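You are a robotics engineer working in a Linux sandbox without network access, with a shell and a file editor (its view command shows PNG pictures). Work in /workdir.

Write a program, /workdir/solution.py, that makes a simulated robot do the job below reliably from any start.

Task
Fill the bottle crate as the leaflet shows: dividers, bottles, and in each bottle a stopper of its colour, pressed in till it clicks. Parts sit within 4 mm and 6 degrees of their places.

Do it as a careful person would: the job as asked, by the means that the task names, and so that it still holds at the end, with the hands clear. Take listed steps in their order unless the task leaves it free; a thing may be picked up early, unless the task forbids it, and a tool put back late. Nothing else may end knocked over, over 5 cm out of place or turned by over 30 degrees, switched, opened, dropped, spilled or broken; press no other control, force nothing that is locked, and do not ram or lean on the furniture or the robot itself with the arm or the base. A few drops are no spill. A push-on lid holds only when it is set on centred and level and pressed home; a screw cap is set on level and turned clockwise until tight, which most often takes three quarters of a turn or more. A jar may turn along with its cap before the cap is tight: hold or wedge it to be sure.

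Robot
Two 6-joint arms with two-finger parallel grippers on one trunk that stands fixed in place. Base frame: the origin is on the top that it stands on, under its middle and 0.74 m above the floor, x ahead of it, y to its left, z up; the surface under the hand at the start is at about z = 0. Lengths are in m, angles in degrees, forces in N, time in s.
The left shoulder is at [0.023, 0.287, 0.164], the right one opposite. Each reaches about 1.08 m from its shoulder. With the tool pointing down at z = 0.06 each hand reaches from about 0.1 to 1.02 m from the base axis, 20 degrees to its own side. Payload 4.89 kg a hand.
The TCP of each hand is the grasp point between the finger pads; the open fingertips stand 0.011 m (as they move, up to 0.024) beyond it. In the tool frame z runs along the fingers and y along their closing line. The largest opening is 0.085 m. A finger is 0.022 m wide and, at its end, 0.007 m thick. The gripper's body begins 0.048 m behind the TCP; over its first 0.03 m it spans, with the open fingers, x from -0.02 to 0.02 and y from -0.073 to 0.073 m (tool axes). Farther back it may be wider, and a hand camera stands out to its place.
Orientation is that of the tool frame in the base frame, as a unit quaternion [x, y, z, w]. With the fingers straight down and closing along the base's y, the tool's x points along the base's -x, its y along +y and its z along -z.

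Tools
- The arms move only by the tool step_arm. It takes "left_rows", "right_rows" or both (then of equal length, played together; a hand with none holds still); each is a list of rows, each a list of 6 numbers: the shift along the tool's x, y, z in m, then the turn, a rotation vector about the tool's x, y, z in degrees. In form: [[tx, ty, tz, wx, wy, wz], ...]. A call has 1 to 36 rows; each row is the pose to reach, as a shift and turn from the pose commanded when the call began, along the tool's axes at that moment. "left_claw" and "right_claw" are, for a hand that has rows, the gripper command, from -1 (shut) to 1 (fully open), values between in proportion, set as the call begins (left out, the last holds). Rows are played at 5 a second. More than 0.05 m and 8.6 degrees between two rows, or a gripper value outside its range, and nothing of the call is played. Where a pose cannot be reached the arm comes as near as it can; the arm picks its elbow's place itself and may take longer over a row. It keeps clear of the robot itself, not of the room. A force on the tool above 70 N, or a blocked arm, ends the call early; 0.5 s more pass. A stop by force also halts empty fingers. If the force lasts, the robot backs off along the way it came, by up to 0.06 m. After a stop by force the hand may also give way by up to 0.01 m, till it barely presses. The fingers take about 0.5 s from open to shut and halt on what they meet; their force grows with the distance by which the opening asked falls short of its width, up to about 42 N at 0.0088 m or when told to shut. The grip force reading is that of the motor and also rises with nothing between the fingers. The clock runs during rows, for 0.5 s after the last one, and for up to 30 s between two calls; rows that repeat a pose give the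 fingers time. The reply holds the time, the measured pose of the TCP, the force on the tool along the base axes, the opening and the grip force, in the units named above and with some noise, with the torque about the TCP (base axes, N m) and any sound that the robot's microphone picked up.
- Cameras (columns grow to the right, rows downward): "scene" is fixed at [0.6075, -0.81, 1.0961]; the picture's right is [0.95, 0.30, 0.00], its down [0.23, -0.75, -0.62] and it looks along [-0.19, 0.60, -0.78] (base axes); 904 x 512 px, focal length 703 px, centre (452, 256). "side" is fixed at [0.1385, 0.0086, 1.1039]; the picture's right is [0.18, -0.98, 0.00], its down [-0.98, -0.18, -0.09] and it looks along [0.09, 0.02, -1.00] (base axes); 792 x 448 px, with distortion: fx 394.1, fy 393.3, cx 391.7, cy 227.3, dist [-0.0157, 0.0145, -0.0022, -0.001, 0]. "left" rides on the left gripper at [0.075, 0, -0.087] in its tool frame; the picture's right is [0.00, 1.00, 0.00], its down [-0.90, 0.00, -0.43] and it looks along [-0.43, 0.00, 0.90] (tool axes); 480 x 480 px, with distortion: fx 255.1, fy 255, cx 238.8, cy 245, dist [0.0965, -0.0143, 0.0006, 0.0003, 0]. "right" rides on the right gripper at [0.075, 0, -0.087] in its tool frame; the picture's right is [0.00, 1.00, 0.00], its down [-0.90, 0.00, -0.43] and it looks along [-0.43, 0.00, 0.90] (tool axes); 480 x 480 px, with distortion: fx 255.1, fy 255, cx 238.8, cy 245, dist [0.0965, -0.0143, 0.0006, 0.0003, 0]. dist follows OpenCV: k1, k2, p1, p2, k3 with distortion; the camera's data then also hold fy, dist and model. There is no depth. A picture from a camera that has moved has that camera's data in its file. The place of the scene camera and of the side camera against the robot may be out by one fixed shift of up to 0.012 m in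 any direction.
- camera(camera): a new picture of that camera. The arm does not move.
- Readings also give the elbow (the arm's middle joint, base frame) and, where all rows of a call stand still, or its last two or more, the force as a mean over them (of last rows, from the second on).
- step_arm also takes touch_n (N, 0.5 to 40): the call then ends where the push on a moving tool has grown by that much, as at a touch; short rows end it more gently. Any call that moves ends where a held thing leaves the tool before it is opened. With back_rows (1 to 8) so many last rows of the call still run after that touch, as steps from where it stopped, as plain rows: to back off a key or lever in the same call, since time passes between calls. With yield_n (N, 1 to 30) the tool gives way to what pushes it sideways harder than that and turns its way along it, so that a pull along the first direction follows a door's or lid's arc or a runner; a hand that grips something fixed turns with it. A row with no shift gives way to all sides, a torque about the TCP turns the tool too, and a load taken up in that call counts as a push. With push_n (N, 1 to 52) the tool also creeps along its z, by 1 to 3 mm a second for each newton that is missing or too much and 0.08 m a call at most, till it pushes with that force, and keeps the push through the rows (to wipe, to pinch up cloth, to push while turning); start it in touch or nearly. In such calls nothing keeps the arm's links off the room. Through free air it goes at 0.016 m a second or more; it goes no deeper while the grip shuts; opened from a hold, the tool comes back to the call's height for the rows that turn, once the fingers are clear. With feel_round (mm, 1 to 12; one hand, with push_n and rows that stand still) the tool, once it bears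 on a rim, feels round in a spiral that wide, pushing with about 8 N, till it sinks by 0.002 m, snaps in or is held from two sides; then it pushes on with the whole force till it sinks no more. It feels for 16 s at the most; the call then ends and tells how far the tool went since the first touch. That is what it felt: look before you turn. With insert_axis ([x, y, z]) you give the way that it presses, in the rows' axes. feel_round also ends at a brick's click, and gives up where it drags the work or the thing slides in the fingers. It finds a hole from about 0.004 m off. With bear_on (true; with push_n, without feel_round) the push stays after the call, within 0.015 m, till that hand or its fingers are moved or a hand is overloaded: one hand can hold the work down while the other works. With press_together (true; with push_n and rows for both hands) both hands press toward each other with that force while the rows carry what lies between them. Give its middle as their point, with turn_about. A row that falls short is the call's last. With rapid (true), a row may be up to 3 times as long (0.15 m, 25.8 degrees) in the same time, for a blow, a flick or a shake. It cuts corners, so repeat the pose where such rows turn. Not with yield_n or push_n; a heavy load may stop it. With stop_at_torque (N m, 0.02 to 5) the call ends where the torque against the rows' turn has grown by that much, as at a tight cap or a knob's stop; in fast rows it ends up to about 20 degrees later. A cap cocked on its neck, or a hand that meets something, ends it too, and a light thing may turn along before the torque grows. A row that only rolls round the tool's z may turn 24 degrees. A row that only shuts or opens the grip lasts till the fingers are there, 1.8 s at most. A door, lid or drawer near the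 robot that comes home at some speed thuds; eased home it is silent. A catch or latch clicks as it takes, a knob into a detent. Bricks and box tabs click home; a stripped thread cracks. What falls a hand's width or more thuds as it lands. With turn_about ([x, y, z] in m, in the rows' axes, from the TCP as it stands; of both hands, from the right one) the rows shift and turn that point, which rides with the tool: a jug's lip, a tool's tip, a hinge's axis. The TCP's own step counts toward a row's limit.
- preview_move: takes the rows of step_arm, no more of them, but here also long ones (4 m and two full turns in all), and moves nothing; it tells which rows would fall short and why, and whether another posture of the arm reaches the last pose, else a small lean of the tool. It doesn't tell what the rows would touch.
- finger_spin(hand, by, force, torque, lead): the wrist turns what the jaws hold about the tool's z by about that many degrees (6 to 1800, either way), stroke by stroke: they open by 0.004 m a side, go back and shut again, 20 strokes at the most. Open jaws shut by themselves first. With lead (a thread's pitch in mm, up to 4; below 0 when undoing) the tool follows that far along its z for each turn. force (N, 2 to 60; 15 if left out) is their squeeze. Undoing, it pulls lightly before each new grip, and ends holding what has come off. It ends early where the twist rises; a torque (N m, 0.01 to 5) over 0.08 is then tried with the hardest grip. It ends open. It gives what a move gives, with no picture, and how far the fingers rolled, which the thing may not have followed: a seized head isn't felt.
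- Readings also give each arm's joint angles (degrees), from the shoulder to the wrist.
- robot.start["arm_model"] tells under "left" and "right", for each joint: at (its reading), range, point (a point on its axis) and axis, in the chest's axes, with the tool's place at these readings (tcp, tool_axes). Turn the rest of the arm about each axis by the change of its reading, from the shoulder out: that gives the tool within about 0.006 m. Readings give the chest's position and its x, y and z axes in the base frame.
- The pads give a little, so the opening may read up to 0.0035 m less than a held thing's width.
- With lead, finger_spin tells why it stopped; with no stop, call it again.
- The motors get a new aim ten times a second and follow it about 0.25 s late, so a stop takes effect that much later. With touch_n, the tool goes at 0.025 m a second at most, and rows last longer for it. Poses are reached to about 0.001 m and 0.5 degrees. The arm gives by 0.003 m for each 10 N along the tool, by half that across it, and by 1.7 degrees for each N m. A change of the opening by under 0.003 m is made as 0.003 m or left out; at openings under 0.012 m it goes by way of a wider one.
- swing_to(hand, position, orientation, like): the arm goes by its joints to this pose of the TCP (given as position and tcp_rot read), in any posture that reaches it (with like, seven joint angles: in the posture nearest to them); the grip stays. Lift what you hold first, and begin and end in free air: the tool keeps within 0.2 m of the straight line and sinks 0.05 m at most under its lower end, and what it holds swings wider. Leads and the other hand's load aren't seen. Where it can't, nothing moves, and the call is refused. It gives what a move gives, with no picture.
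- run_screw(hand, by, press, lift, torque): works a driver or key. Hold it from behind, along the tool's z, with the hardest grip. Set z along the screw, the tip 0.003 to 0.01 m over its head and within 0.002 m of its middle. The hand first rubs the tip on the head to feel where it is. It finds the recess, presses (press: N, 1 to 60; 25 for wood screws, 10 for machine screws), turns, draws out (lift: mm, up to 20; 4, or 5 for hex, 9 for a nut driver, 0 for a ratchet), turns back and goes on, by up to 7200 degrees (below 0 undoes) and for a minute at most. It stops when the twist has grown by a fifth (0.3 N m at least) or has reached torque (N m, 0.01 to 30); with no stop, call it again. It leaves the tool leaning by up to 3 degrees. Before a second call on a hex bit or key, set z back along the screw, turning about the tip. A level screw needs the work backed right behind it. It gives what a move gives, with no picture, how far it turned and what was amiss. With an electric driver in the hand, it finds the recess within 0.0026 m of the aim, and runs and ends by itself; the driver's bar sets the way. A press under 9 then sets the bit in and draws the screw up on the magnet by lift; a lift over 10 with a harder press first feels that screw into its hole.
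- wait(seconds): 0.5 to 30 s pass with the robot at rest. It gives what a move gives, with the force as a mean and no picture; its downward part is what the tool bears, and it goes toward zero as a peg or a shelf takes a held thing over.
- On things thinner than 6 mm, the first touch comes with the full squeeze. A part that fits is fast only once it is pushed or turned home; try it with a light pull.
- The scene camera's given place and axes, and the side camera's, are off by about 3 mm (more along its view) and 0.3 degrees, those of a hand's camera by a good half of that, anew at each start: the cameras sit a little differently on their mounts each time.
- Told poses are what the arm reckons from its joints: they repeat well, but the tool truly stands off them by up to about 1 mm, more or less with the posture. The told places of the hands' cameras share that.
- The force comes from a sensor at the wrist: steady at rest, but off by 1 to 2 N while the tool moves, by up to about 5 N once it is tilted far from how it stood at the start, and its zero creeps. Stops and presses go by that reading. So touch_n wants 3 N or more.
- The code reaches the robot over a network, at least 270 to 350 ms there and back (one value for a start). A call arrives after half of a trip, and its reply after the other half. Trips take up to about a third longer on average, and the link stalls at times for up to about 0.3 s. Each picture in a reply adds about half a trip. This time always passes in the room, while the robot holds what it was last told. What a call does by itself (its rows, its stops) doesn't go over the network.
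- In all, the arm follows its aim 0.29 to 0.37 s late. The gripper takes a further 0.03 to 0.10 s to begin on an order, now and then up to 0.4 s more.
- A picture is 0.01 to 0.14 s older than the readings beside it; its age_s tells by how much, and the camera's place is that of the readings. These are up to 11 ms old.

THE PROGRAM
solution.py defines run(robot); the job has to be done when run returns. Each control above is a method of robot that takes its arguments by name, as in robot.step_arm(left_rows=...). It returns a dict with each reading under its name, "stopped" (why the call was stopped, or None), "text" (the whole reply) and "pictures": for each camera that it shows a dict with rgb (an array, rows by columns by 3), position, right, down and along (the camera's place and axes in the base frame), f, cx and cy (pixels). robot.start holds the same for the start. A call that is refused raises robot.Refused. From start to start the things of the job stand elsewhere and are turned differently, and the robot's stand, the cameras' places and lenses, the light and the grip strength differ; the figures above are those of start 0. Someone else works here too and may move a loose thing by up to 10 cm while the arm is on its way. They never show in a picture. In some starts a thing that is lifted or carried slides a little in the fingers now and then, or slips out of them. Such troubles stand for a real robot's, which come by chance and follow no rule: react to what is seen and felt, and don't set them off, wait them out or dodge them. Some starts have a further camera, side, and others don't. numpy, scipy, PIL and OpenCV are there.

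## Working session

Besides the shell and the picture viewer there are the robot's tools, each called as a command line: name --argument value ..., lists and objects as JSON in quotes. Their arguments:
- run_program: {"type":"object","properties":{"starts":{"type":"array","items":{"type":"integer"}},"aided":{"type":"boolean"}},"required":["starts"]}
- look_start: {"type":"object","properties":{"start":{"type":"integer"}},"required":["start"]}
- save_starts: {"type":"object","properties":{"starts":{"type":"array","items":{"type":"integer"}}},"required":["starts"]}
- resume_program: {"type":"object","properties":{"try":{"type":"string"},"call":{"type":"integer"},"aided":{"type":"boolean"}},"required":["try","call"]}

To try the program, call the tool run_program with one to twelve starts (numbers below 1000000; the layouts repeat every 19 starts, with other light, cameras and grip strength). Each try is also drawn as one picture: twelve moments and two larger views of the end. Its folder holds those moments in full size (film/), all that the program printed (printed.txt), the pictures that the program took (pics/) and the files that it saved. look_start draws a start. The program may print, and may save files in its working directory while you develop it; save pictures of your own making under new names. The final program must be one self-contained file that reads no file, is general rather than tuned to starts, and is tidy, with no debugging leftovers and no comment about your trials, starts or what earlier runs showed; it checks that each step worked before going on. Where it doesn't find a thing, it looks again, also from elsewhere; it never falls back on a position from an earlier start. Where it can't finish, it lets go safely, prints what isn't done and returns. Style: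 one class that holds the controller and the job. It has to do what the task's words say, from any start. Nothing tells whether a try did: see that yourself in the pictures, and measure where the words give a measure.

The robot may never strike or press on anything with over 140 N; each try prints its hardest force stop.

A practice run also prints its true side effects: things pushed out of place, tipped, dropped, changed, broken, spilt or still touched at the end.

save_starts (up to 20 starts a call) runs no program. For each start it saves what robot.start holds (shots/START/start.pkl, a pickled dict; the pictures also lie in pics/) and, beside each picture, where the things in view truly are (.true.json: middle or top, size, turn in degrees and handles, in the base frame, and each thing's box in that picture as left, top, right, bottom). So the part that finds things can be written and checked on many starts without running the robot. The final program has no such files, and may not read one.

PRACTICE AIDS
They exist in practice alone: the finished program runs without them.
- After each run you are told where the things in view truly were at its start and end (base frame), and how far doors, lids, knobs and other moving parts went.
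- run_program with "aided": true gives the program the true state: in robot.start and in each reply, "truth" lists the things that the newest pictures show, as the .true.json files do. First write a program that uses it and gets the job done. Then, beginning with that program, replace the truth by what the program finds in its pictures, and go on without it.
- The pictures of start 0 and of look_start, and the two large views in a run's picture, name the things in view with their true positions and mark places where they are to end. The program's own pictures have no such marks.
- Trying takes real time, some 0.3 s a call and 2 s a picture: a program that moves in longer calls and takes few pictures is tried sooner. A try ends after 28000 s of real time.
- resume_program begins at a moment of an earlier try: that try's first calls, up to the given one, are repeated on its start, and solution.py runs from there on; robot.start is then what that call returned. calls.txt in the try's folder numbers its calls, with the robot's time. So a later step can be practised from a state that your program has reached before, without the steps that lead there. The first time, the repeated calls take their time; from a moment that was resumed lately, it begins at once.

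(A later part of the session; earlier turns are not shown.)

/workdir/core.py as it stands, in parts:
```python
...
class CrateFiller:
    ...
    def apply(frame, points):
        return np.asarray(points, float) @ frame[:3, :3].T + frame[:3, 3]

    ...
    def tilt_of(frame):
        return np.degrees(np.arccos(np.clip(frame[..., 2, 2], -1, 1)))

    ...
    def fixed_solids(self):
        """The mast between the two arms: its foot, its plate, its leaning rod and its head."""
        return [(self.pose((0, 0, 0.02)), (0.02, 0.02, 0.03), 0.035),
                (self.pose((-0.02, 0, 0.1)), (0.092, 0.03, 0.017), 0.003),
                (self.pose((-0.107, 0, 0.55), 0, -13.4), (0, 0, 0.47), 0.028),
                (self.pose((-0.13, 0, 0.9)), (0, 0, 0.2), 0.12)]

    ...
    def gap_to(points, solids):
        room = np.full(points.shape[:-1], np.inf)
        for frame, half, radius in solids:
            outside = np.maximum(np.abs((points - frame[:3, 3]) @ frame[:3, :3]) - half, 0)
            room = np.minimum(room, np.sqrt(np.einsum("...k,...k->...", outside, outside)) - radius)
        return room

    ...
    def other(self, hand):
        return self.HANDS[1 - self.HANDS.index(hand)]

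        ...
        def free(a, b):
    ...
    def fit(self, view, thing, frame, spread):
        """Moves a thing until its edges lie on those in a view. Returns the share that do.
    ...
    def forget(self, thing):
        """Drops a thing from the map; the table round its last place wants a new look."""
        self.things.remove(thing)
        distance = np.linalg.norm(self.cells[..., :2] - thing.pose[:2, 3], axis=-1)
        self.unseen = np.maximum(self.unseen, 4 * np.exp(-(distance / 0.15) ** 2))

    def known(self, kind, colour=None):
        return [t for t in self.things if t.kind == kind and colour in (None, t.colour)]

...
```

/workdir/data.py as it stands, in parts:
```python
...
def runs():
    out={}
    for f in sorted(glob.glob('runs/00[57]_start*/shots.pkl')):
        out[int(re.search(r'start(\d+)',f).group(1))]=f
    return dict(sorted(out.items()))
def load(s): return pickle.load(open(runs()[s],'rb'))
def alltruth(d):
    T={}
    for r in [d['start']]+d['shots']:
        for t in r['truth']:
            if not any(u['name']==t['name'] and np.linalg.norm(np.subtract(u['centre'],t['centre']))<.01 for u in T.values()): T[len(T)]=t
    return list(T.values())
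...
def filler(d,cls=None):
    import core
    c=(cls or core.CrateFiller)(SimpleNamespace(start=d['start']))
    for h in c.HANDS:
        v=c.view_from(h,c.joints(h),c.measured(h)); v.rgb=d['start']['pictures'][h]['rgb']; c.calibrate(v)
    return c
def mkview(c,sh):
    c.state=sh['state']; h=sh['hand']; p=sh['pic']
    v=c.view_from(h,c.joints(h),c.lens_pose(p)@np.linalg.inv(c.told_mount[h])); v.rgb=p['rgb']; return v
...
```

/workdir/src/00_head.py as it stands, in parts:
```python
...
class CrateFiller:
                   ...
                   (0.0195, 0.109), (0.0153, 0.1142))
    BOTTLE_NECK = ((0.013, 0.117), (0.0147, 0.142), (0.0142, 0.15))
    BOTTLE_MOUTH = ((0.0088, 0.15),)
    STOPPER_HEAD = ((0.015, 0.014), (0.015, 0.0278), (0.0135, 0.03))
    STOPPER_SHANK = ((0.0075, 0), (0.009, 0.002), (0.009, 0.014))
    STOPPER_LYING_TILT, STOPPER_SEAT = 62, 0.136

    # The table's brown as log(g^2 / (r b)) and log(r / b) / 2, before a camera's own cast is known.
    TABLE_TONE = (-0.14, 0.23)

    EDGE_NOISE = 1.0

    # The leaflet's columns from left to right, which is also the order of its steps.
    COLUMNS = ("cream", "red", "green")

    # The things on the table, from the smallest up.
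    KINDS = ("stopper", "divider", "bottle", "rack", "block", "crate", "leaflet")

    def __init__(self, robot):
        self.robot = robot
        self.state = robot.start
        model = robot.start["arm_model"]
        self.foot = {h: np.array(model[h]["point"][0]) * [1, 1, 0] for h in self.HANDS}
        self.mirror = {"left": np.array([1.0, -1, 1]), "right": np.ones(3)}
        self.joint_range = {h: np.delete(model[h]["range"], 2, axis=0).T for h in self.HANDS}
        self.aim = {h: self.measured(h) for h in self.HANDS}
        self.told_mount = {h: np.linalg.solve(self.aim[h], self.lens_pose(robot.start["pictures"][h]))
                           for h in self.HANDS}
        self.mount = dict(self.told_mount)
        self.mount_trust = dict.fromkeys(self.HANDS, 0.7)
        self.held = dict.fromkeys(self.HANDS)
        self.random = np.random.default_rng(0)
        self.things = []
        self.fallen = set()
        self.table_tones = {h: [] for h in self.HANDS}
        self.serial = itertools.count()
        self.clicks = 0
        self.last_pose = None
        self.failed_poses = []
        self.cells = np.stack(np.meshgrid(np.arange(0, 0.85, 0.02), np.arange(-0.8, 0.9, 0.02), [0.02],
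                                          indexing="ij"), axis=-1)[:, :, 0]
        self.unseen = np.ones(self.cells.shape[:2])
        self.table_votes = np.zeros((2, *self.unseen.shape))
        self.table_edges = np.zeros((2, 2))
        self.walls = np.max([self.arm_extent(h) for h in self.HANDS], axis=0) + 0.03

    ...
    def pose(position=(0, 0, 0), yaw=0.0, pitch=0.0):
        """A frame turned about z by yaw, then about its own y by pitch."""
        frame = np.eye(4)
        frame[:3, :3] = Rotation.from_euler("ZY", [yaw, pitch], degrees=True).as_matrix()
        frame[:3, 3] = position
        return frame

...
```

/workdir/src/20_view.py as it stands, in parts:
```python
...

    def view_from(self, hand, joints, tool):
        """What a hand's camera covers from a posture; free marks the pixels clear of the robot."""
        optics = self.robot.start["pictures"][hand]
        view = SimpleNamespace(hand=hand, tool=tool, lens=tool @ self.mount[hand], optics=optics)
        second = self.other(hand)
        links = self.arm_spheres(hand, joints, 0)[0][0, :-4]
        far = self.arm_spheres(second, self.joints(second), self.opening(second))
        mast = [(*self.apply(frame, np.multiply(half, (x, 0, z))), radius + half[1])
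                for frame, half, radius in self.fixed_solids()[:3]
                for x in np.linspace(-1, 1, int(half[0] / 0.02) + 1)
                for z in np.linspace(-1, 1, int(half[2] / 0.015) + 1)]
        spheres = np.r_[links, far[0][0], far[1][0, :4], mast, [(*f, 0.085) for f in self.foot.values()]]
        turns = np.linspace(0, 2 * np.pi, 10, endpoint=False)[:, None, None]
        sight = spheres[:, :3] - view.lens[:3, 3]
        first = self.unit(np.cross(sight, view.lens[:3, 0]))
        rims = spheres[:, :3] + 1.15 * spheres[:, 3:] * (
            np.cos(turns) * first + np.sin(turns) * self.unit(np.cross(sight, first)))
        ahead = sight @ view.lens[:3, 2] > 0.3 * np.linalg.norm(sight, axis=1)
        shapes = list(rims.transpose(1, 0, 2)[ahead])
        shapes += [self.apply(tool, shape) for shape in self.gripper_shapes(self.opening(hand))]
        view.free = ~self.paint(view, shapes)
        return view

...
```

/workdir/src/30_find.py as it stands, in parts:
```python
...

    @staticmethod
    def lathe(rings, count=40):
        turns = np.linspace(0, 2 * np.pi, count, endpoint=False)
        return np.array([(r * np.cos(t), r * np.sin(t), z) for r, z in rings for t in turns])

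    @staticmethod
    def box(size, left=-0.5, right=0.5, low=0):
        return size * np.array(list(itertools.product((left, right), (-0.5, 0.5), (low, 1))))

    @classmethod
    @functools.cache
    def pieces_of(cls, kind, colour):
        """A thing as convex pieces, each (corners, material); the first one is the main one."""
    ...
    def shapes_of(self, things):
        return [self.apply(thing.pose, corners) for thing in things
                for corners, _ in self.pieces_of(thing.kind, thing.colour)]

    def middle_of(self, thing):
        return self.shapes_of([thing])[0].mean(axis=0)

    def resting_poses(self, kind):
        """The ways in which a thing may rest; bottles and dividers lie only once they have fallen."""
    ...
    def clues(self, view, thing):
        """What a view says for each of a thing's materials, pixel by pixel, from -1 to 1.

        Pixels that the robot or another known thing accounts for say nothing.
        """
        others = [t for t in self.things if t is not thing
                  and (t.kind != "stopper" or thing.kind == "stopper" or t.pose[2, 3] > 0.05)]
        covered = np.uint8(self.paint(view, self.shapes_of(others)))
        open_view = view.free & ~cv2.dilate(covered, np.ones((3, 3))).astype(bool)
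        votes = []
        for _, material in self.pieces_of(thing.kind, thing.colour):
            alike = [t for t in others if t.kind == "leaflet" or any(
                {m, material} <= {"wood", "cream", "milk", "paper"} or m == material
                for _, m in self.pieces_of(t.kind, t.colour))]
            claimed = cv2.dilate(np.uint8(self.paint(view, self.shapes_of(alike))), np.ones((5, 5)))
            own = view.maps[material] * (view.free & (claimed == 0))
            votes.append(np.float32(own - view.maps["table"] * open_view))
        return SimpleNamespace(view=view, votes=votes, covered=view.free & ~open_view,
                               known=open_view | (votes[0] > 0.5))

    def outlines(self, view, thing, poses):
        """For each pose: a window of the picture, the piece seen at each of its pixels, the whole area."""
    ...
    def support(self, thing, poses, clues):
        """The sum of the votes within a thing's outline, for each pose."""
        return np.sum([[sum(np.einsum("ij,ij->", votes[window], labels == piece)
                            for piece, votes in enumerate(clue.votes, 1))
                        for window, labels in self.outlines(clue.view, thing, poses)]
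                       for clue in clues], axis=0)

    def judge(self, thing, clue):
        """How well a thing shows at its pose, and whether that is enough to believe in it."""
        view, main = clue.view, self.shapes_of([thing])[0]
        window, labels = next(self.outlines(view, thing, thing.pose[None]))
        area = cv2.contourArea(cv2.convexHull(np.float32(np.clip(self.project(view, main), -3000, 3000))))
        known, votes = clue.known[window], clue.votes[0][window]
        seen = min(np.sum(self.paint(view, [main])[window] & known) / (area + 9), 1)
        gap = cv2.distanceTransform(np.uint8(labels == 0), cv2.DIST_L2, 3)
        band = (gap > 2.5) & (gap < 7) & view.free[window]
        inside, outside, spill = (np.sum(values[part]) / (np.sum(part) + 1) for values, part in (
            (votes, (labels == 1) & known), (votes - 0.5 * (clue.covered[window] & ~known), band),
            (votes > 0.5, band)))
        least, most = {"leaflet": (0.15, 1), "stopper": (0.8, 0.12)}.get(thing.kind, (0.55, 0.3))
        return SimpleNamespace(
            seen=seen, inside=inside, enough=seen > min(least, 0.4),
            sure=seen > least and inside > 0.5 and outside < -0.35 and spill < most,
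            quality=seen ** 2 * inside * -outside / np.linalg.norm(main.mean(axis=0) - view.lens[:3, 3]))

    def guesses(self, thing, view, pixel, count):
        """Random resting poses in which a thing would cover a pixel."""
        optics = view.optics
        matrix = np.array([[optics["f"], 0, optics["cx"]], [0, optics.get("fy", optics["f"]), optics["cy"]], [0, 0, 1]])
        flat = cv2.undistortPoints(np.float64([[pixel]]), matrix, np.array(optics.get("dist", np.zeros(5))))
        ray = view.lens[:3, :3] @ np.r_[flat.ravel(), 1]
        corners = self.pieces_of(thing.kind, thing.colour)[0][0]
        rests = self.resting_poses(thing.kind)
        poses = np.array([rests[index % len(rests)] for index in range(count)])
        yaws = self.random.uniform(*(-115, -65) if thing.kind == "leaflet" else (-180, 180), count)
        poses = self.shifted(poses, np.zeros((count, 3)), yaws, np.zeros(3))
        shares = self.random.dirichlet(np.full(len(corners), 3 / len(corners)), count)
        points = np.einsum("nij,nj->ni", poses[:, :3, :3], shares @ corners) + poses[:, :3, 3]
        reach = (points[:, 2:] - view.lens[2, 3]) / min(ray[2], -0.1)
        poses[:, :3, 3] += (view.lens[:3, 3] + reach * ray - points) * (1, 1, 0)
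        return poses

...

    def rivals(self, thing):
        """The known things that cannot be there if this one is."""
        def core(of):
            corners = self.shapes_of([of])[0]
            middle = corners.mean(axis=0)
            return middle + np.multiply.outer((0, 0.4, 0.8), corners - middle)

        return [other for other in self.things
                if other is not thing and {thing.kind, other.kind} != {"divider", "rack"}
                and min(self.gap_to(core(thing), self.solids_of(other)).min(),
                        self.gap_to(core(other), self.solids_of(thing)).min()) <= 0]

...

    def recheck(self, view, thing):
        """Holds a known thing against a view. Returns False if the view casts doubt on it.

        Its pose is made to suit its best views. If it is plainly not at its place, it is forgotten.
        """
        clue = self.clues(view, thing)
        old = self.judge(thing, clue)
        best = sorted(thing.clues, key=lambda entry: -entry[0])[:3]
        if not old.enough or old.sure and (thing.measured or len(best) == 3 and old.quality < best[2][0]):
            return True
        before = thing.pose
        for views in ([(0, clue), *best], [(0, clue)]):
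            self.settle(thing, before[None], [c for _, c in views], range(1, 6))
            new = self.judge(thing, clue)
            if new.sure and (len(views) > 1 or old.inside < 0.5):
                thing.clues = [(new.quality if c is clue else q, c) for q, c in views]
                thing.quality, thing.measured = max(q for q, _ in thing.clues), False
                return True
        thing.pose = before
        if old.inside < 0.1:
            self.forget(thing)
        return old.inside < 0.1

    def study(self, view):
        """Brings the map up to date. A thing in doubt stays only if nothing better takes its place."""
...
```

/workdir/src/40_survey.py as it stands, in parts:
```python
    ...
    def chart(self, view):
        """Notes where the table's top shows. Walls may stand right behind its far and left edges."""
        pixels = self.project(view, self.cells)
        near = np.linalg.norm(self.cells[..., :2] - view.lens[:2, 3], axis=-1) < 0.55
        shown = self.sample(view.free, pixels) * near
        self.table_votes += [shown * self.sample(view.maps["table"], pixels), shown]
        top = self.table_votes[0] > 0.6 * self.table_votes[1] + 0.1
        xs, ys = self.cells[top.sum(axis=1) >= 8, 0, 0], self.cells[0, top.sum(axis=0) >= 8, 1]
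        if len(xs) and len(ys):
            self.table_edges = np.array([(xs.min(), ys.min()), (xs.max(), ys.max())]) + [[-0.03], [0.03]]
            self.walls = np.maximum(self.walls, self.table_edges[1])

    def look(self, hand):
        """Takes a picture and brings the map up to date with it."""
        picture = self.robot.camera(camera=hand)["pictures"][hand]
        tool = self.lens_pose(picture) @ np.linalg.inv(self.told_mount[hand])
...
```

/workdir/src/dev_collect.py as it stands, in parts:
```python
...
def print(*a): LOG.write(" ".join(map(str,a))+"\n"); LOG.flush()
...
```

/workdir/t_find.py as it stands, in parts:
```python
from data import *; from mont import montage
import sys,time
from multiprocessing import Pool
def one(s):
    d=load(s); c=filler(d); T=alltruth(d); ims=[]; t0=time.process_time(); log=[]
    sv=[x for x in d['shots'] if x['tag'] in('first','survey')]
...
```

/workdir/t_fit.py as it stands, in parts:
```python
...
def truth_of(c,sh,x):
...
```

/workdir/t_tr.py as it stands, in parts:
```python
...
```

```bash
cd /workdir && export OMP_NUM_THREADS=1; python3 - <<'E'
p='src/30_find.py'; s=open(p).read()
a=s.index("    def rivals(self"); b=s.index("    def recheck(self")
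s=s[:a]+'''    def overlap(self, first, second):
        """Whether two things claim the same spot of the table."""
        small, large = sorted((first, second), key=lambda thing: self.KINDS.index(thing.kind))
        footprint = cv2.convexHull(np.float32(self.shapes_of([large])[0][:, :2] * 1000))
        depth = cv2.pointPolygonTest(footprint, tuple(self.middle_of(small)[:2] * 1000), True) / 1000
        if (small.kind, large.kind) == ("divider", "rack"):
            return False
        return depth > (-0.012 if small.kind == large.kind else 0)

    def admit(self, thing, doubted=False):
        """Puts a thing on the map if it is on the table and no other has a better claim to its spot.

        A new thing yields to a larger one, a part of which may look like it; a doubted one to any.
        """
        low, high = self.table_edges
        rivals = [other for other in self.things if self.overlap(thing, other)
                  and (self.KINDS.index(other.kind) >= self.KINDS.index(thing.kind)
                       or doubted and other.quality > thing.quality)]
        if (np.all((thing.pose[:2, 3] > low) & (thing.pose[:2, 3] < high)) and not rivals
                and self.gap_to(self.shapes_of([thing])[0], self.fixed_solids()).min() > 0):
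            self.things.append(thing)

'''+s[b:]
s=s.replace('''        open_view = view.free & ~cv2.dilate(covered, np.ones((3, 3))).astype(bool)
''','''        covered = view.free & cv2.dilate(covered, np.ones((3, 3))).astype(bool)
        open_view = view.free & view.over_table & ~covered
''')
s=s.replace('''            alike = [t for t in others if t.kind == "leaflet" or any(
                {m, material} <= {"wood", "cream", "milk", "paper"} or m == material
''','''            alike = [t for t in others if t.kind == "leaflet" or any(
                {m, material} <= self.PALE or m == material
''')
s=s.replace('''            own = view.maps[material] * (view.free & (claimed == 0))
''','''            own = view.maps[material] * (view.free & (claimed == 0))
            own *= view.over_table | (material not in self.PALE)
''')
s=s.replace("covered=view.free & ~open_view,","covered=covered,")
s=s.replace("band = (gap > 2.5) & (gap < 7) & view.free[window]","band = (gap > 2.5) & (gap < 7) & (known | clue.covered[window])")
a=s.index("        optics = view.optics\n        matrix"); b=s.index("        corners = self.pieces_of(thing.kind, thing.colour)[0][0]\n        rests")
s=s[:a]+"        ray = view.lens[:3, :3] @ self.rays[view.hand][pixel[::-1]]\n"+s[b:]
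open(p,'w').write(s)
p='src/20_view.py'; s=open(p).read()
s=s.replace('''    def view_from(self''','''    @staticmethod
    def rays_of(optics):
        """For each pixel its line of sight, in the camera's frame."""
        height, width = optics["rgb"].shape[:2]
        pixels = np.float64(np.dstack(np.meshgrid(range(width), range(height)))).reshape(-1, 1, 2)
        matrix = np.array([[optics["f"], 0, optics["cx"]],
                           [0, optics.get("fy", optics["f"]), optics["cy"]], [0, 0, 1]])
        flat = cv2.undistortPoints(pixels, matrix, np.array(optics.get("dist", np.zeros(5))))
        return np.dstack([flat.reshape(height, width, 2), np.ones((height, width))])

    def view_from(self''')
open(p,'w').write(s)
p='src/00_head.py'; s=open(p).read()
s=s.replace('''        self.mount = dict(self.told_mount)
''','''        self.mount = dict(self.told_mount)
        self.rays = {h: self.rays_of(robot.start["pictures"][h]) for h in self.HANDS}
''').replace('''    TABLE_TONE = (-0.14, 0.23)
''','''    TABLE_TONE = (-0.14, 0.23)
    PALE = {"wood", "cream", "milk", "paper"}
''')
open(p,'w').write(s)
p='src/40_survey.py'; s=open(p).read()
s=s.replace('''            self.walls = np.maximum(self.walls, self.table_edges[1])
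''','''            self.walls = np.maximum(self.walls, self.table_edges[1])
        rays = self.rays[view.hand] @ view.lens[:3, :3].T
        ground = view.lens[:2, 3] - view.lens[2, 3] * rays[..., :2] / np.minimum(rays[..., 2:], -0.01)
        view.over_table = np.all((ground > self.table_edges[0]) & (ground < self.table_edges[1]), axis=2)
''')
open(p,'w').write(s)
E
./mk truth; time python3 t_find.py all | cut -c1-500
```

```text
   6 ghost [('block', None, [0.37, -0.06], 0)]
0 after 7: cpu 6 miss [] ghosts [('block', None, [0.37, -0.06], 0)] off []
   12 ghost [('block', None, [0.38, 0.04], 0)]
   18 ghost [('rack', None, [0.32, -0.26], 0)]
0 after 22: cpu 12 miss [] ghosts [('block', None, [0.37, -0.06], 0), ('block', None, [0.38, 0.04], 0), ('rack', None, [0.32, -0.26], 0)] off []
   0 ghost [('rack', None, [0.32, -0.14], 0), ('stopper', 'red', [0.19, 0.39], 0)]
   3 ghost [('rack', None, [0.31, -0.15], 0)]
   4 ghost [('rack', None, [0.33, -0.21], 0)]
1 after 7: cpu 6 miss [] ghosts [('rack', None, [0.31, -0.15], 0), ('rack', None, [0.33, -0.21], 0)] off []
1 after 22: cpu 12 miss [] ghosts [('rack', None, [0.31, -0.15], 0), ('rack', None, [0.33, -0.21], 0)] off []
2 after 7: cpu 6 miss [] ghosts [] off []
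2 after 21: cpu 13 miss [] ghosts [] off []
   1 ghost [('block', None, [0.35, -0.04], 0)]
   3 ghost [('block', None, [0.37, 0.03], 0)]
3 after 7: cpu 6 miss [] ghosts [('block', None, [0.35, -0.04], 0), ('block', None, [0.37, 0.03], 0)] off []
3 after 21: cpu 12 miss [] ghosts [('block', None, [0.35, -0.04], 0), ('block', None, [0.37, 0.03], 0)] off [('divider', [-10.1, -15.8, -0.0], 37.0, 0, 0)]
   3 ghost [('block', None, [0.29, -0.12], 0)]
   4 ghost [('block', None, [0.3, -0.01], 0), ('rack', None, [0.27, -0.29], 0)]
   6 ghost [('rack', None, [0.26, -0.37], 0)]
4 after 7: cpu 6 miss [] ghosts [('block', None, [0.29, -0.12], 0), ('block', None, [0.3, -0.01], 0), ('rack', None, [0.27, -0.29], 0), ('rack', None, [0.26, -0.37], 0)] off []
4 after 21: cpu 13 miss [] ghosts [('block', None, [0.29, -0.12], 0), ('block', None, [0.3, -0.01], 0), ('rack', None, [0.27, -0.29], 0), ('rack', None, [0.26, -0.37], 0)] off []
   1 ghost [('block', None, [0.35, 0.23], 0), ('bottle', 'cream', [0.57, 0.19], 0)]
   3 ghost [('block', None, [0.35, 0.13], 0)]
   6 ghost [('block', None, [0.37, 0.26], 0)]
5 after 6: cpu 4 miss [('bottle crate', [0.36, 0.19])] ghosts [('bottle', 'cream', [0.57, 0.19], 0), ('block', None, [0.37, 0.14], 0), ('block', None, [0.37, 0.26], 0)] off []
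5 after 21: cpu 12 miss [('bottle crate', [0.36, 0.19])] ghosts [('bottle', 'cream', [0.57, 0.19], 0), ('block', None, [0.36, 0.14], 0), ('block', None, [0.37, 0.23], 0)] off []
   7 ghost [('bottle', 'cream', [0.58, -0.15], 0)]
7 after 7: cpu 8 miss [('leaflet', [0.661, 0.035])] ghosts [('bottle', 'cream', [0.58, -0.15], 0)] off []
   21 ghost [('bottle', 'cream', [0.28, -0.31], 0)]
7 after 22: cpu 19 miss [('leaflet', [0.661, 0.035])] ghosts [('bottle', 'cream', [0.58, -0.15], 0), ('bottle', 'cream', [0.28, -0.31], 0)] off []
   2 ghost [('block', None, [0.37, 0.01], 0)]
   3 ghost [('block', None, [0.37, -0.09], 0), ('stopper', 'cream', [0.25, -0.15], 0)]
8 after 7: cpu 6 miss [] ghosts [('block', None, [0.37, 0.01], 0), ('block', None, [0.37, -0.09], 0)] off []
8 after 22: cpu 12 miss [] ghosts [('block', None, [0.37, 0.01], 0), ('block', None, [0.37, -0.09], 0)] off []
   2 ghost [('block', None, [0.35, 0.02], 0), ('stopper', 'cream', [0.53, 0.38], 0)]
   4 ghost [('block', None, [0.35, -0.07], 0)]
   5 ghost [('stopper', 'cream', [0.71, -0.0], 62)]
9 after 7: cpu 6 miss [] ghosts [('block', None, [0.35, 0.02], 0), ('stopper', 'cream', [0.53, 0.38], 0), ('block', None, [0.35, -0.07], 0), ('stopper', 'cream', [0.71, -0.0], 62)] off [('stopper', [0.2, 3.8, -1.5], -60.0, 62, 0)]
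   21 ghost [('stopper', 'cream', [0.56, 0.0], 89), ('stopper', 'cream', [0.62, 0.0], 89)]
9 after 21: cpu 13 miss [] ghosts [('block', None, [0.35, 0.02], 0), ('stopper', 'cream', [0.53, 0.38], 0), ('block', None, [0.35, -0.07], 0), ('stopper', 'cream', [0.71, -0.0], 62), ('stopper', 'cream', [0.56, 0.0], 89), ('stopper', 'cream', [0.62, 0.0], 89)] off []
   3 ghost [('block', None, [0.37, 0.03], 0), ('bottle', 'cream', [0.31, -0.08], 0)]
13 after 7: cpu 6 miss [] ghosts [('block', None, [0.37, 0.03], 0), ('bottle', 'cream', [0.31, -0.08], 0)] off [('stopper', [0.4, 0.2, 2.0], 14.2, 0, 62)]
   21 ghost [('block', None, [0.37, -0.06], 0)]
13 after 21: cpu 12 miss [] ghosts [('block', None, [0.37, 0.03], 0), ('bottle', 'cream', [0.31, -0.08], 0), ('block', None, [0.37, -0.06], 0)] off [('stopper', [3.4, 3.0, 2.0], 2.7, 0, 62)]
   7 ghost [('bottle', 'cream', [0.47, -0.25], 0)]
14 after 7: cpu 7 miss [('green stopper', [0.722, -0.227])] ghosts [('bottle', 'cream', [0.47, -0.25], 0)] off []
14 after 20: cpu 13 miss [] ghosts [] off []
17 after 7: cpu 5 miss [] ghosts [] off []
   16 ghost [('block', None, [0.34, -0.21], 0)]
   19 ghost [('rack', None, [0.3, -0.2], 0)]
17 after 22: cpu 12 miss [('stopper block', [0.314, -0.185])] ghosts [('rack', None, [0.3, -0.2], 0), ('block', None, [0.34, -0.21], 0)] off []
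18 after 7: cpu 5 miss [] ghosts [] off []
   14 ghost [('bottle', 'cream', [0.5, -0.27], 0)]
18 after 22: cpu 11 miss [] ghosts [('bottle', 'cream', [0.5, -0.27], 0)] off []
real	1m30.224s
user	2m48.975s
sys	0m1.754s
```

```bash
cd /workdir && export OMP_NUM_THREADS=1; python3 - <<'E'
p='src/30_find.py'; s=open(p).read()
a=s.index("    def admit(self"); b=s.index("    def recheck(self")
s=s[:a]+'''    def admit(self, thing, doubted=False):
        """Puts a thing on the map if it is on the table and no other has a better claim to its spot.

        The larger thing wins, as a part of it may look like a smaller one, unless it is in doubt.
        """
        low, high = self.table_edges
        rivals = [other for other in self.things if self.overlap(thing, other)]
        beaten = any(self.KINDS.index(other.kind) >= self.KINDS.index(thing.kind)
                     or doubted and other.quality > thing.quality for other in rivals)
        if (np.all((thing.pose[:2, 3] > low) & (thing.pose[:2, 3] < high)) and not beaten
                and self.gap_to(self.shapes_of([thing])[0], self.fixed_solids()).min() > 0):
            self.things = [other for other in self.things if other not in rivals] + [thing]

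'''+s[b:]
s=s.replace('''        return SimpleNamespace(
            seen=seen, inside=inside, enough=seen > min(least, 0.4),
            sure=seen > least and inside > 0.5 and outside < -0.35 and spill < most,
''','''        fits = inside > 0.5 and outside < -0.35 and spill < most
        return SimpleNamespace(
            inside=inside, enough=seen > min(least, 0.4), fits=fits, sure=fits and seen > least,
''')
s=s.replace("if not old.enough or old.sure and (","if not old.enough or old.fits and (").replace("if new.sure and (len(views) > 1 or old.inside < 0.5):","if new.fits and (len(views) > 1 or new.sure and old.inside < 0.5):")
s=s.replace('''        for views in ([(0, clue), *best], [(0, clue)]):
''','''        for views in ([(0, clue), *best], [(0, clue)]):
''')
open(p,'w').write(s)
E
./mk truth; time python3 t_find.py all | cut -c1-400
```

```text
0 after 7: cpu 6 miss [] ghosts [] off []
0 after 22: cpu 11 miss [] ghosts [] off []
   0 ghost [('rack', None, [0.32, -0.14], 0), ('stopper', 'red', [0.19, 0.39], 0)]
1 after 7: cpu 5 miss [] ghosts [] off []
1 after 22: cpu 10 miss [] ghosts [] off []
2 after 7: cpu 6 miss [] ghosts [] off []
2 after 21: cpu 11 miss [] ghosts [] off []
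3 after 7: cpu 5 miss [] ghosts [] off []
3 after 21: cpu 11 miss [] ghosts [] off []
4 after 7: cpu 6 miss [] ghosts [] off []
4 after 21: cpu 10 miss [('slotted divider', [0.528, -0.208])] ghosts [] off []
5 after 6: cpu 4 miss [] ghosts [] off []
5 after 21: cpu 8 miss [] ghosts [] off []
7 after 7: cpu 5 miss [] ghosts [] off []
7 after 22: cpu 11 miss [] ghosts [] off []
   3 ghost [('stopper', 'cream', [0.25, -0.15], 0)]
8 after 7: cpu 5 miss [] ghosts [] off []
8 after 22: cpu 9 miss [] ghosts [] off []
9 after 7: cpu 5 miss [('slotted divider', [0.59, -0.231])] ghosts [] off []
9 after 21: cpu 10 miss [] ghosts [] off []
13 after 7: cpu 5 miss [] ghosts [] off [('stopper', [-0.6, 4.5, 2.0], -25.3, 0, 62)]
13 after 21: cpu 10 miss [] ghosts [] off [('stopper', [3.8, 2.7, 2.0], 89.7, 0, 62)]
14 after 7: cpu 6 miss [('green stopper', [0.722, -0.227])] ghosts [] off []
14 after 20: cpu 10 miss [] ghosts [] off []
17 after 7: cpu 4 miss [] ghosts [] off []
17 after 22: cpu 9 miss [] ghosts [] off []
18 after 7: cpu 5 miss [] ghosts [] off []
18 after 22: cpu 9 miss [] ghosts [] off []
real	1m12.848s
user	2m13.430s
sys	0m2.309s
```

```bash
cd /workdir && export OMP_NUM_THREADS=1; sed -i "s/<.06/<.03/g" t_tr.py; python3 t_tr.py 4 divider .528 -.208 | tail -32 | cut -c1-150
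```

```text
2 [array([ 0.528, -0.205])]
3 [array([ 0.528, -0.205])]
4 [array([ 0.528, -0.205])]
5 [array([ 0.528, -0.205])]
    True None [ 0.528 -0.205] {'inside': 0.94, 'enough': 1.0, 'fits': 1.0, 'sure': 1.0, 'quality': 1.87}
    True None [ 0.527 -0.205] {'inside': 0.97, 'enough': 1.0, 'fits': 1.0, 'sure': 1.0, 'quality': 1.96}
6 [array([ 0.527, -0.205])]
7 [array([ 0.527, -0.205])]
    True None [ 0.527 -0.205] {'inside': 0.84, 'enough': 1.0, 'fits': 1.0, 'sure': 0.0, 'quality': 0.29}
    True None [ 0.528 -0.205] {'inside': 0.81, 'enough': 1.0, 'fits': 1.0, 'sure': 0.0, 'quality': 0.24}
8 [array([ 0.528, -0.205])]
    True None [ 0.528 -0.205] {'inside': 0.61, 'enough': 1.0, 'fits': 1.0, 'sure': 1.0, 'quality': 1.17}
    True None [ 0.528 -0.207] {'inside': 0.83, 'enough': 1.0, 'fits': 1.0, 'sure': 1.0, 'quality': 2.86}
9 [array([ 0.528, -0.207])]
    True None [ 0.528 -0.207] {'inside': 0.95, 'enough': 1.0, 'fits': 1.0, 'sure': 1.0, 'quality': 2.73}
    True None [ 0.529 -0.208] {'inside': 0.96, 'enough': 1.0, 'fits': 1.0, 'sure': 1.0, 'quality': 2.67}
10 [array([ 0.529, -0.208])]
11 [array([ 0.529, -0.208])]
12 [array([ 0.529, -0.208])]
13 [array([ 0.529, -0.208])]
    True None [ 0.529 -0.208] {'inside': 0.0, 'enough': 1.0, 'fits': 0.0, 'sure': 0.0, 'quality': 0.0}
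    True None [ 0.529 -0.208] {'inside': 0.0, 'enough': 1.0, 'fits': 0.0, 'sure': 0.0, 'quality': 0.0}
    True None [ 0.525 -0.209] {'inside': 0.67, 'enough': 1.0, 'fits': 1.0, 'sure': 0.0, 'quality': 0.2}
    True None [ 0.525 -0.208] {'inside': 0.8, 'enough': 1.0, 'fits': 1.0, 'sure': 0.0, 'quality': 0.22}
14 []
15 []
16 []
17 []
18 []
19 []
20 []
21 []
```

```bash
cd /workdir && export OMP_NUM_THREADS=1; python3 - <<'E'
p='src/30_find.py'; s=open(p).read()
s=s.replace('''        if old.inside < 0.1:
            self.forget(thing)
        return old.inside < 0.1
''','''        if old.inside < -0.3 and not new.fits:
            self.forget(thing)
        return new.fits or thing not in self.things
''')
open(p,'w').write(s)
E
./mk truth; cat src/dev_collect.py | tail -32; cat > t_st.py <<'E'
from t_fit import *
import sys
from multiprocessing import Pool
def one(s):
    d=load(s); c=filler(d); T=alltruth(d); log=[]
    for k,sh in enumerate(d['shots']):
        v=mkview(c,sh); c.study(v)
        if 'stopper' not in sh['tag']: continue
        x=min(c.known('stopper'),key=lambda t:np.linalg.norm(c.middle_of(t)[:2]-v.tool[:2,3])); e,t=truth_of(c,sh,x)
        mid=c.middle_of(x); eye=v.lens[:3,3]; head=np.array([0,0,.022]); res={}; before=x.pose; clue=c.clues(v,x); t0=time.process_time()
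        for rest in c.resting_poses('stopper'):
            tilt=round(c.tilt_of(rest))
            for yaw in range(0,360,30) if tilt%180 else [0]:
                P=c.pose(yaw=yaw)@rest; h=c.apply(P,head); P[:2,3]+=(eye+(mid-eye)*(h[2]-eye[2])/(mid[2]-eye[2])-h)[:2]; x.pose=P
                q=c.fit(v,x,c.pose(c.apply(P,head)),np.array([.003,.003,0,0,0,12*bool(tilt%180)]))
                if q>res.get(tilt,(-1,))[0]: res[tilt]=q,x.pose,c.support(x,x.pose[None],[clue])[0],c.support(x,x.pose[None],[cl for _,cl in x.clues])[0]
        b=max(res,key=lambda t:res[t][0]); x.pose=res[b][1]; e,t=truth_of(c,sh,x)
        log.append(f"{s:2} {k} {x.colour:5} true {t['tilt']:3} best {b:3} {'BAD' if abs(b-t['tilt'])>5 else '   '} q {[round(r[0]*100) for r in res.values()]} sil {[round(100*r[2]/max(r[2] for r in res.values())) for r in res.values()]} joint {[round(100*r[3]/max(r[3] for r in res.values())) for r in res.values()]} err {e} cpu {time.process_time()-t0:.1f}")
    return '\n'.join(log)
with Pool(2) as p:
    for r in p.imap(one,[int(a) for a in sys.argv[1:]] or list(runs())): print(r,flush=True)
E
python3 t_st.py
```

```text
                if cost[i]<1e9 and c.room_for(h,q[i],opening=opening) is not None: return h,poses[i]
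        return None,None
    for h in c.HANDS:
        p=c.aim[h][:3,3].copy(); q=c.posture(h).copy()
        pan=q[0]
        goal=np.array([pan,-5,80,0,90,q[5]]); 
        P=c.skeleton(h,np.array([pan,-12,92,80,90,q[5]]))[0][0]
        P=c.tool_pose(P[:3,3],0,20)
        try:
            c.travel(h,P); snap(h,'first')
        except RuntimeError as e: print('first',h,e)
    cy=[t for t in c.things if t.kind=='crate']; cy=cy[0].pose[1,3] if cy else 0
    for h,x,y,lean in [('left',0.55,cy+0.3,15),('left',0.3,cy+0.2,20),('left',0.45,cy,20),('right',0.58,cy-0.35,15),('right',0.33,cy-0.38,20),('right',0.33,cy-0.12,20)]:
        h,P=best([h,c.other(h)],[c.tool_pose([x+dx,y,0.34],yaw,lean) for dx in (0,0.05,0.1) for yaw in (0,20,-20)])
        if P is None: print('no survey pose',x,y); continue
        try:
            c.travel(h,P); snap(h,'survey')
        except RuntimeError as e: print('survey',h,e)
    for t in list(c.things):
        if t.kind not in ('bottle','stopper','crate','divider'): continue
        z={'bottle':0.215,'stopper':0.09,'crate':0.17,'divider':0.15}[t.kind]
        hands=['left','right'] if t.kind=='bottle' else ['right','left']
        yaws=[c.yaw_of(t.pose)] if t.kind=='divider' else [0,15,-15,30,-30,45,-45,60,-60,90,-90,120,-120,150,-150,180]
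        t0=time.process_time()
        h,P=best(hands,[c.tool_pose([*t.pose[:2,3],z],yaw,lean) for lean in (0,-20,20) for yaw in yaws],opening=0.06)
        if P is None: print('no pose for',t.name,t.pose[:2,3]); continue
        try:
            c.travel(h,P,opening=0.06); snap(h,t.name)
            print(t.name,t.pose[:2,3],h,np.round(c.joints(h)),'err',np.round(c.offset(P,c.measured(h))*[1e3,1e3,1e3,1,1,1],1),'cpu %.1f'%(time.process_time()-t0))
        except RuntimeError as e: print('FAIL',t.name,t.pose[:2,3],h,e,np.round(c.joints(h)),np.round(c.joints_for(h,P)),np.round(c.joints(c.other(h))),c.state['text'].split('\n')[-1])
    pickle.dump(dict(shots=shots,start={k:v for k,v in robot.start.items()}),open('shots.pkl','wb'))
    print('done',c.state['t'])
 0 16 cream true   0 best   0     q [72, 60, 56, 42] sil [100, 96, 61, 49] joint [100, 79, 55, 27] err [0.6 0.1 0. ] cpu 1.2
 0 17 cream true   0 best   0     q [72, 54, 59, 41] sil [100, 95, 62, 49] joint [100, 83, 53, 29] err [ 1.2 -0.3  0. ] cpu 1.2
 0 18 red   true   0 best   0     q [90, 63, 64, 43] sil [100, 64, 64, 48] joint [100, 67, 59, 45] err [-0.4 -0.5  0. ] cpu 1.2
 0 19 red   true  62 best  62     q [50, 86, 59, 45] sil [61, 100, 81, 31] joint [61, 100, 83, 24] err [-1.3  1.1  0.5] cpu 1.2
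 0 20 green true   0 best   0     q [85, 66, 64, 50] sil [100, 96, 63, 49] joint [100, 92, 55, 53] err [-1.7 -0.1  0. ] cpu 1.2
 0 21 green true   0 best   0     q [86, 64, 62, 49] sil [100, 95, 63, 48] joint [100, 77, 57, 23] err [ 0.2 -1.3  0. ] cpu 1.2
 1 16 cream true   0 best   0     q [79, 56, 52, 38] sil [100, 56, 60, 48] joint [100, 61, 60, 42] err [1.2 0.5 0. ] cpu 1.2
 1 17 cream true   0 best   0     q [58, 50, 57, 33] sil [100, 95, 58, 48] joint [100, 74, 48, 20] err [1.  0.1 0. ] cpu 1.2
 1 18 red   true   0 best   0     q [69, 54, 54, 41] sil [100, 95, 57, 48] joint [100, 88, 60, 42] err [ 0.9 -0.7  0. ] cpu 1.2
 1 19 red   true   0 best   0     q [79, 60, 51, 48] sil [100, 47, 45, 62] joint [100, 49, 49, 42] err [1.1 0.9 0. ] cpu 1.3
 1 20 green true   0 best   0     q [77, 62, 60, 45] sil [100, 94, 61, 48] joint [100, 87, 61, 37] err [1.2 0.2 0. ] cpu 1.2
 1 21 green true   0 best   0     q [78, 57, 54, 47] sil [100, 96, 60, 49] joint [100, 90, 62, 40] err [ 1.5 -0.4  0. ] cpu 1.2
 2 15 cream true   0 best   0     q [76, 59, 52, 44] sil [100, 96, 59, 49] joint [100, 74, 54, 22] err [-0.1  0.5  0. ] cpu 1.2
 2 16 cream true   0 best   0     q [73, 55, 54, 41] sil [100, 95, 58, 48] joint [100, 77, 54, 25] err [-0.2  0.2  0. ] cpu 1.3
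 2 17 red   true   0 best   0     q [88, 66, 62, 47] sil [100, 95, 56, 47] joint [100, 92, 52, 41] err [-0.1 -0.1  0. ] cpu 1.3
 2 18 red   true   0 best   0     q [86, 61, 59, 45] sil [100, 95, 57, 48] joint [100, 93, 59, 47] err [-0.1  1.1  0. ] cpu 1.2
 2 19 green true  62 best  62     q [43, 85, 42, 36] sil [58, 100, 49, 9] joint [69, 100, 58, -5] err [-0.6 -0.1  0.5] cpu 1.2
 2 20 green true   0 best   0     q [77, 56, 57, 42] sil [100, 95, 60, 48] joint [100, 83, 52, 28] err [-0.6  1.1  0. ] cpu 1.2
 3 16 cream true   0 best   0     q [83, 58, 58, 44] sil [100, 97, 66, 49] joint [100, 75, 52, 21] err [ 0.1 -0.3  0. ] cpu 1.2
 3 17 cream true   0 best   0     q [79, 60, 60, 44] sil [100, 97, 66, 49] joint [100, 86, 69, 30] err [ 0.8 -1.   0. ] cpu 1.2
 3 18 red   true 180 best 180     q [67, 61, 57, 84] sil [69, 68, 15, 100] joint [20, 38, 24, 100] err [ 0.3 -0.5  0. ] cpu 1.2
 3 19 red   true   0 best   0     q [84, 55, 56, 47] sil [100, 57, 53, 51] joint [100, 47, 51, 24] err [1.3 0.6 0. ] cpu 1.2
 3 20 green true   0 best   0     q [80, 59, 61, 43] sil [100, 95, 63, 48] joint [100, 74, 55, 19] err [-1.8 -1.3  0. ] cpu 1.2
 4 16 cream true   0 best   0     q [77, 55, 57, 35] sil [100, 95, 62, 48] joint [100, 86, 58, 37] err [0.2 0.2 0. ] cpu 1.2
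 4 17 cream true   0 best   0     q [82, 55, 55, 43] sil [100, 97, 65, 50] joint [100, 79, 58, 27] err [ 0.4 -0.6  0. ] cpu 1.2
 4 18 red   true   0 best   0     q [82, 60, 63, 45] sil [100, 95, 57, 48] joint [100, 76, 50, 22] err [0.2 0.  0. ] cpu 1.2
 4 19 red   true   0 best   0     q [89, 60, 62, 43] sil [100, 95, 57, 48] joint [100, 91, 47, 52] err [-0.1 -0.7  0. ] cpu 1.2
 4 20 green true   0 best   0     q [82, 60, 59, 48] sil [100, 96, 61, 49] joint [100, 72, 56, 18] err [ 0.2 -0.4  0. ] cpu 1.2
 5 15 cream true   0 best   0     q [70, 53, 58, 41] sil [100, 95, 63, 48] joint [100, 82, 58, 31] err [ 0.7 -0.1  0. ] cpu 1.3
 5 16 red   true   0 best   0     q [85, 57, 60, 42] sil [100, 55, 56, 47] joint [100, 53, 53, 41] err [ 0.9 -0.7  0. ] cpu 1.3
 5 17 red   true   0 best   0     q [79, 56, 56, 42] sil [100, 95, 56, 47] joint [100, 82, 56, 29] err [ 0.1 -0.3  0. ] cpu 1.2
 5 18 green true   0 best   0     q [82, 62, 58, 47] sil [100, 97, 60, 49] joint [100, 88, 58, 35] err [-0.   0.3  0. ] cpu 1.2
 5 19 green true   0 best   0     q [79, 58, 55, 41] sil [100, 95, 61, 47] joint [100, 88, 59, 35] err [ 1.3 -0.5  0. ] cpu 1.2
 5 21 cream true   0 best   0     q [58, 52, 50, 34] sil [100, 90, 59, 48] joint [100, 62, 55, 30] err [ 0.6 -0.9  0. ] cpu 1.2
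 7 16 cream true   0 best   0     q [84, 61, 60, 43] sil [100, 94, 72, 48] joint [100, 83, 68, 34] err [ 1.2 -0.   0. ] cpu 1.3
 7 17 cream true   0 best   0     q [81, 59, 60, 44] sil [100, 96, 66, 49] joint [100, 80, 57, 26] err [ 0.6 -0.7  0. ] cpu 1.3
 7 18 red   true   0 best   0     q [89, 63, 67, 45] sil [100, 94, 61, 48] joint [100, 83, 62, 35] err [ 0.3 -0.3  0. ] cpu 1.4
 7 19 red   true   0 best   0     q [91, 67, 61, 48] sil [100, 96, 57, 48] joint [100, 87, 55, 35] err [ 0.6 -0.8  0. ] cpu 1.4
 7 20 green true   0 best   0     q [80, 60, 60, 50] sil [100, 59, 62, 47] joint [100, 62, 59, 35] err [1.2 0.1 0. ] cpu 1.3
 7 21 green true   0 best   0     q [88, 66, 64, 49] sil [100, 95, 61, 48] joint [100, 88, 55, 32] err [1.1 0.  0. ] cpu 1.3
 8 16 cream true   0 best   0     q [57, 52, 43, 34] sil [100, 97, 62, 51] joint [100, 82, 56, 36] err [ 1.1 -1.1  0. ] cpu 1.2
 8 17 cream true   0 best   0     q [54, 53, 46, 33] sil [98, 100, 68, 49] joint [100, 83, 61, 32] err [-0.9 -1.1  0. ] cpu 1.2
 8 18 red   true   0 best   0     q [83, 59, 58, 42] sil [100, 96, 56, 48] joint [100, 86, 51, 33] err [-0.1 -0.6  0. ] cpu 1.3
 8 19 red   true   0 best   0     q [79, 61, 58, 41] sil [100, 95, 57, 47] joint [100, 90, 57, 42] err [ 0.5 -0.7  0. ] cpu 1.3
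 8 20 green true   0 best   0     q [76, 56, 60, 41] sil [100, 95, 61, 48] joint [100, 81, 58, 31] err [ 0.1 -1.   0. ] cpu 1.3
 8 21 green true   0 best   0     q [74, 56, 58, 41] sil [100, 94, 60, 48] joint [100, 91, 56, 42] err [-0.1 -1.   0. ] cpu 1.3
 9 16 cream true   0 best   0     q [78, 57, 59, 38] sil [100, 57, 60, 49] joint [100, 68, 55, 25] err [1.9 0.4 0. ] cpu 1.3
 9 17 cream true   0 best   0     q [78, 56, 55, 38] sil [100, 96, 59, 48] joint [100, 79, 48, 20] err [1.3 1.1 0. ] cpu 1.3
 9 18 red   true   0 best   0     q [76, 59, 58, 43] sil [100, 95, 56, 47] joint [100, 93, 59, 47] err [1.4 0.1 0. ] cpu 1.3
 9 19 green true   0 best   0     q [73, 56, 54, 42] sil [100, 96, 61, 48] joint [100, 92, 59, 40] err [2.  0.7 0. ] cpu 1.3
 9 20 green true   0 best   0     q [75, 60, 59, 47] sil [100, 96, 61, 48] joint [100, 68, 59, 17] err [ 0.1 -0.5  0. ] cpu 1.3
13 15 cream true   0 best   0     q [81, 63, 57, 43] sil [100, 96, 65, 49] joint [100, 89, 62, 41] err [ 0.5 -1.6  0. ] cpu 1.1
13 16 cream true   0 best   0     q [69, 59, 51, 40] sil [100, 96, 57, 48] joint [100, 78, 52, 29] err [0.8 0.2 0. ] cpu 1.2
13 17 red   true   0 best   0     q [85, 68, 61, 47] sil [100, 95, 57, 48] joint [100, 76, 50, 21] err [ 1.3 -0.3  0. ] cpu 1.3
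13 18 red   true  62 best  62     q [46, 85, 65, 47] sil [77, 100, 79, 36] joint [76, 100, 79, 31] err [ 0.9 -0.2  0.5] cpu 1.2
13 19 green true   0 best   0     q [81, 66, 58, 48] sil [100, 95, 59, 48] joint [100, 76, 67, 14] err [1.  0.3 0. ] cpu 1.3
13 20 green true   0 best   0     q [74, 58, 53, 42] sil [100, 95, 59, 48] joint [100, 84, 52, 30] err [0.9 1.2 0. ] cpu 1.3
14 16 cream true   0 best   0     q [79, 60, 58, 42] sil [100, 96, 67, 49] joint [100, 85, 60, 30] err [-1.1 -0.4  0. ] cpu 1.2
14 17 red   true   0 best   0     q [79, 65, 59, 44] sil [100, 95, 58, 48] joint [100, 87, 60, 39] err [0.1 1.3 0. ] cpu 1.3
14 18 red   true   0 best   0     q [76, 62, 55, 40] sil [100, 95, 56, 48] joint [100, 68, 56, 22] err [0.6 0.8 0. ] cpu 1.3
14 19 green true   0 best   0     q [70, 60, 54, 41] sil [100, 95, 76, 47] joint [100, 76, 55, 20] err [0.5 1.2 0. ] cpu 1.4
17 16 cream true   0 best   0     q [80, 60, 59, 42] sil [100, 95, 67, 49] joint [100, 80, 60, 31] err [0.4 0.3 0. ] cpu 1.3
17 17 cream true   0 best   0     q [83, 57, 58, 43] sil [100, 63, 66, 49] joint [100, 64, 56, 23] err [0.2 0.7 0. ] cpu 1.4
17 18 red   true   0 best   0     q [81, 62, 59, 47] sil [100, 95, 56, 48] joint [100, 83, 59, 36] err [0.4 0.2 0. ] cpu 1.4
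17 19 red   true   0 best   0     q [86, 51, 51, 47] sil [100, 56, 53, 51] joint [100, 59, 57, 37] err [0.1 0.5 0. ] cpu 1.5
17 20 green true   0 best   0     q [84, 59, 60, 49] sil [100, 97, 62, 49] joint [100, 81, 56, 28] err [-0.7  0.3  0. ] cpu 1.4
17 21 green true   0 best   0     q [81, 57, 57, 49] sil [100, 95, 57, 52] joint [100, 92, 58, 44] err [-0.4 -0.4  0. ] cpu 1.4
18 16 cream true   0 best   0     q [83, 62, 60, 45] sil [100, 95, 63, 49] joint [100, 86, 66, 37] err [ 1.7 -0.4  0. ] cpu 1.2
18 17 cream true   0 best   0     q [72, 57, 56, 41] sil [100, 95, 59, 48] joint [100, 77, 53, 27] err [1.6 2.  0. ] cpu 1.3
18 18 red   true   0 best   0     q [85, 63, 58, 46] sil [100, 95, 55, 47] joint [100, 89, 56, 39] err [ 0.7 -1.2  0. ] cpu 1.3
18 19 red   true   0 best   0     q [67, 62, 52, 43] sil [100, 92, 55, 48] joint [100, 74, 51, 33] err [2.1 0.5 0. ] cpu 1.3
18 20 green true   0 best   0     q [83, 62, 62, 48] sil [100, 96, 61, 49] joint [100, 87, 54, 33] err [ 1.5 -1.6  0. ] cpu 1.3
18 22 green true   0 best   0     q [81, 55, 53, 48] sil [100, 55, 91, 53] joint [100, 44, 68, 30] err [-0.1 -1.3  0. ] cpu 1.2
```

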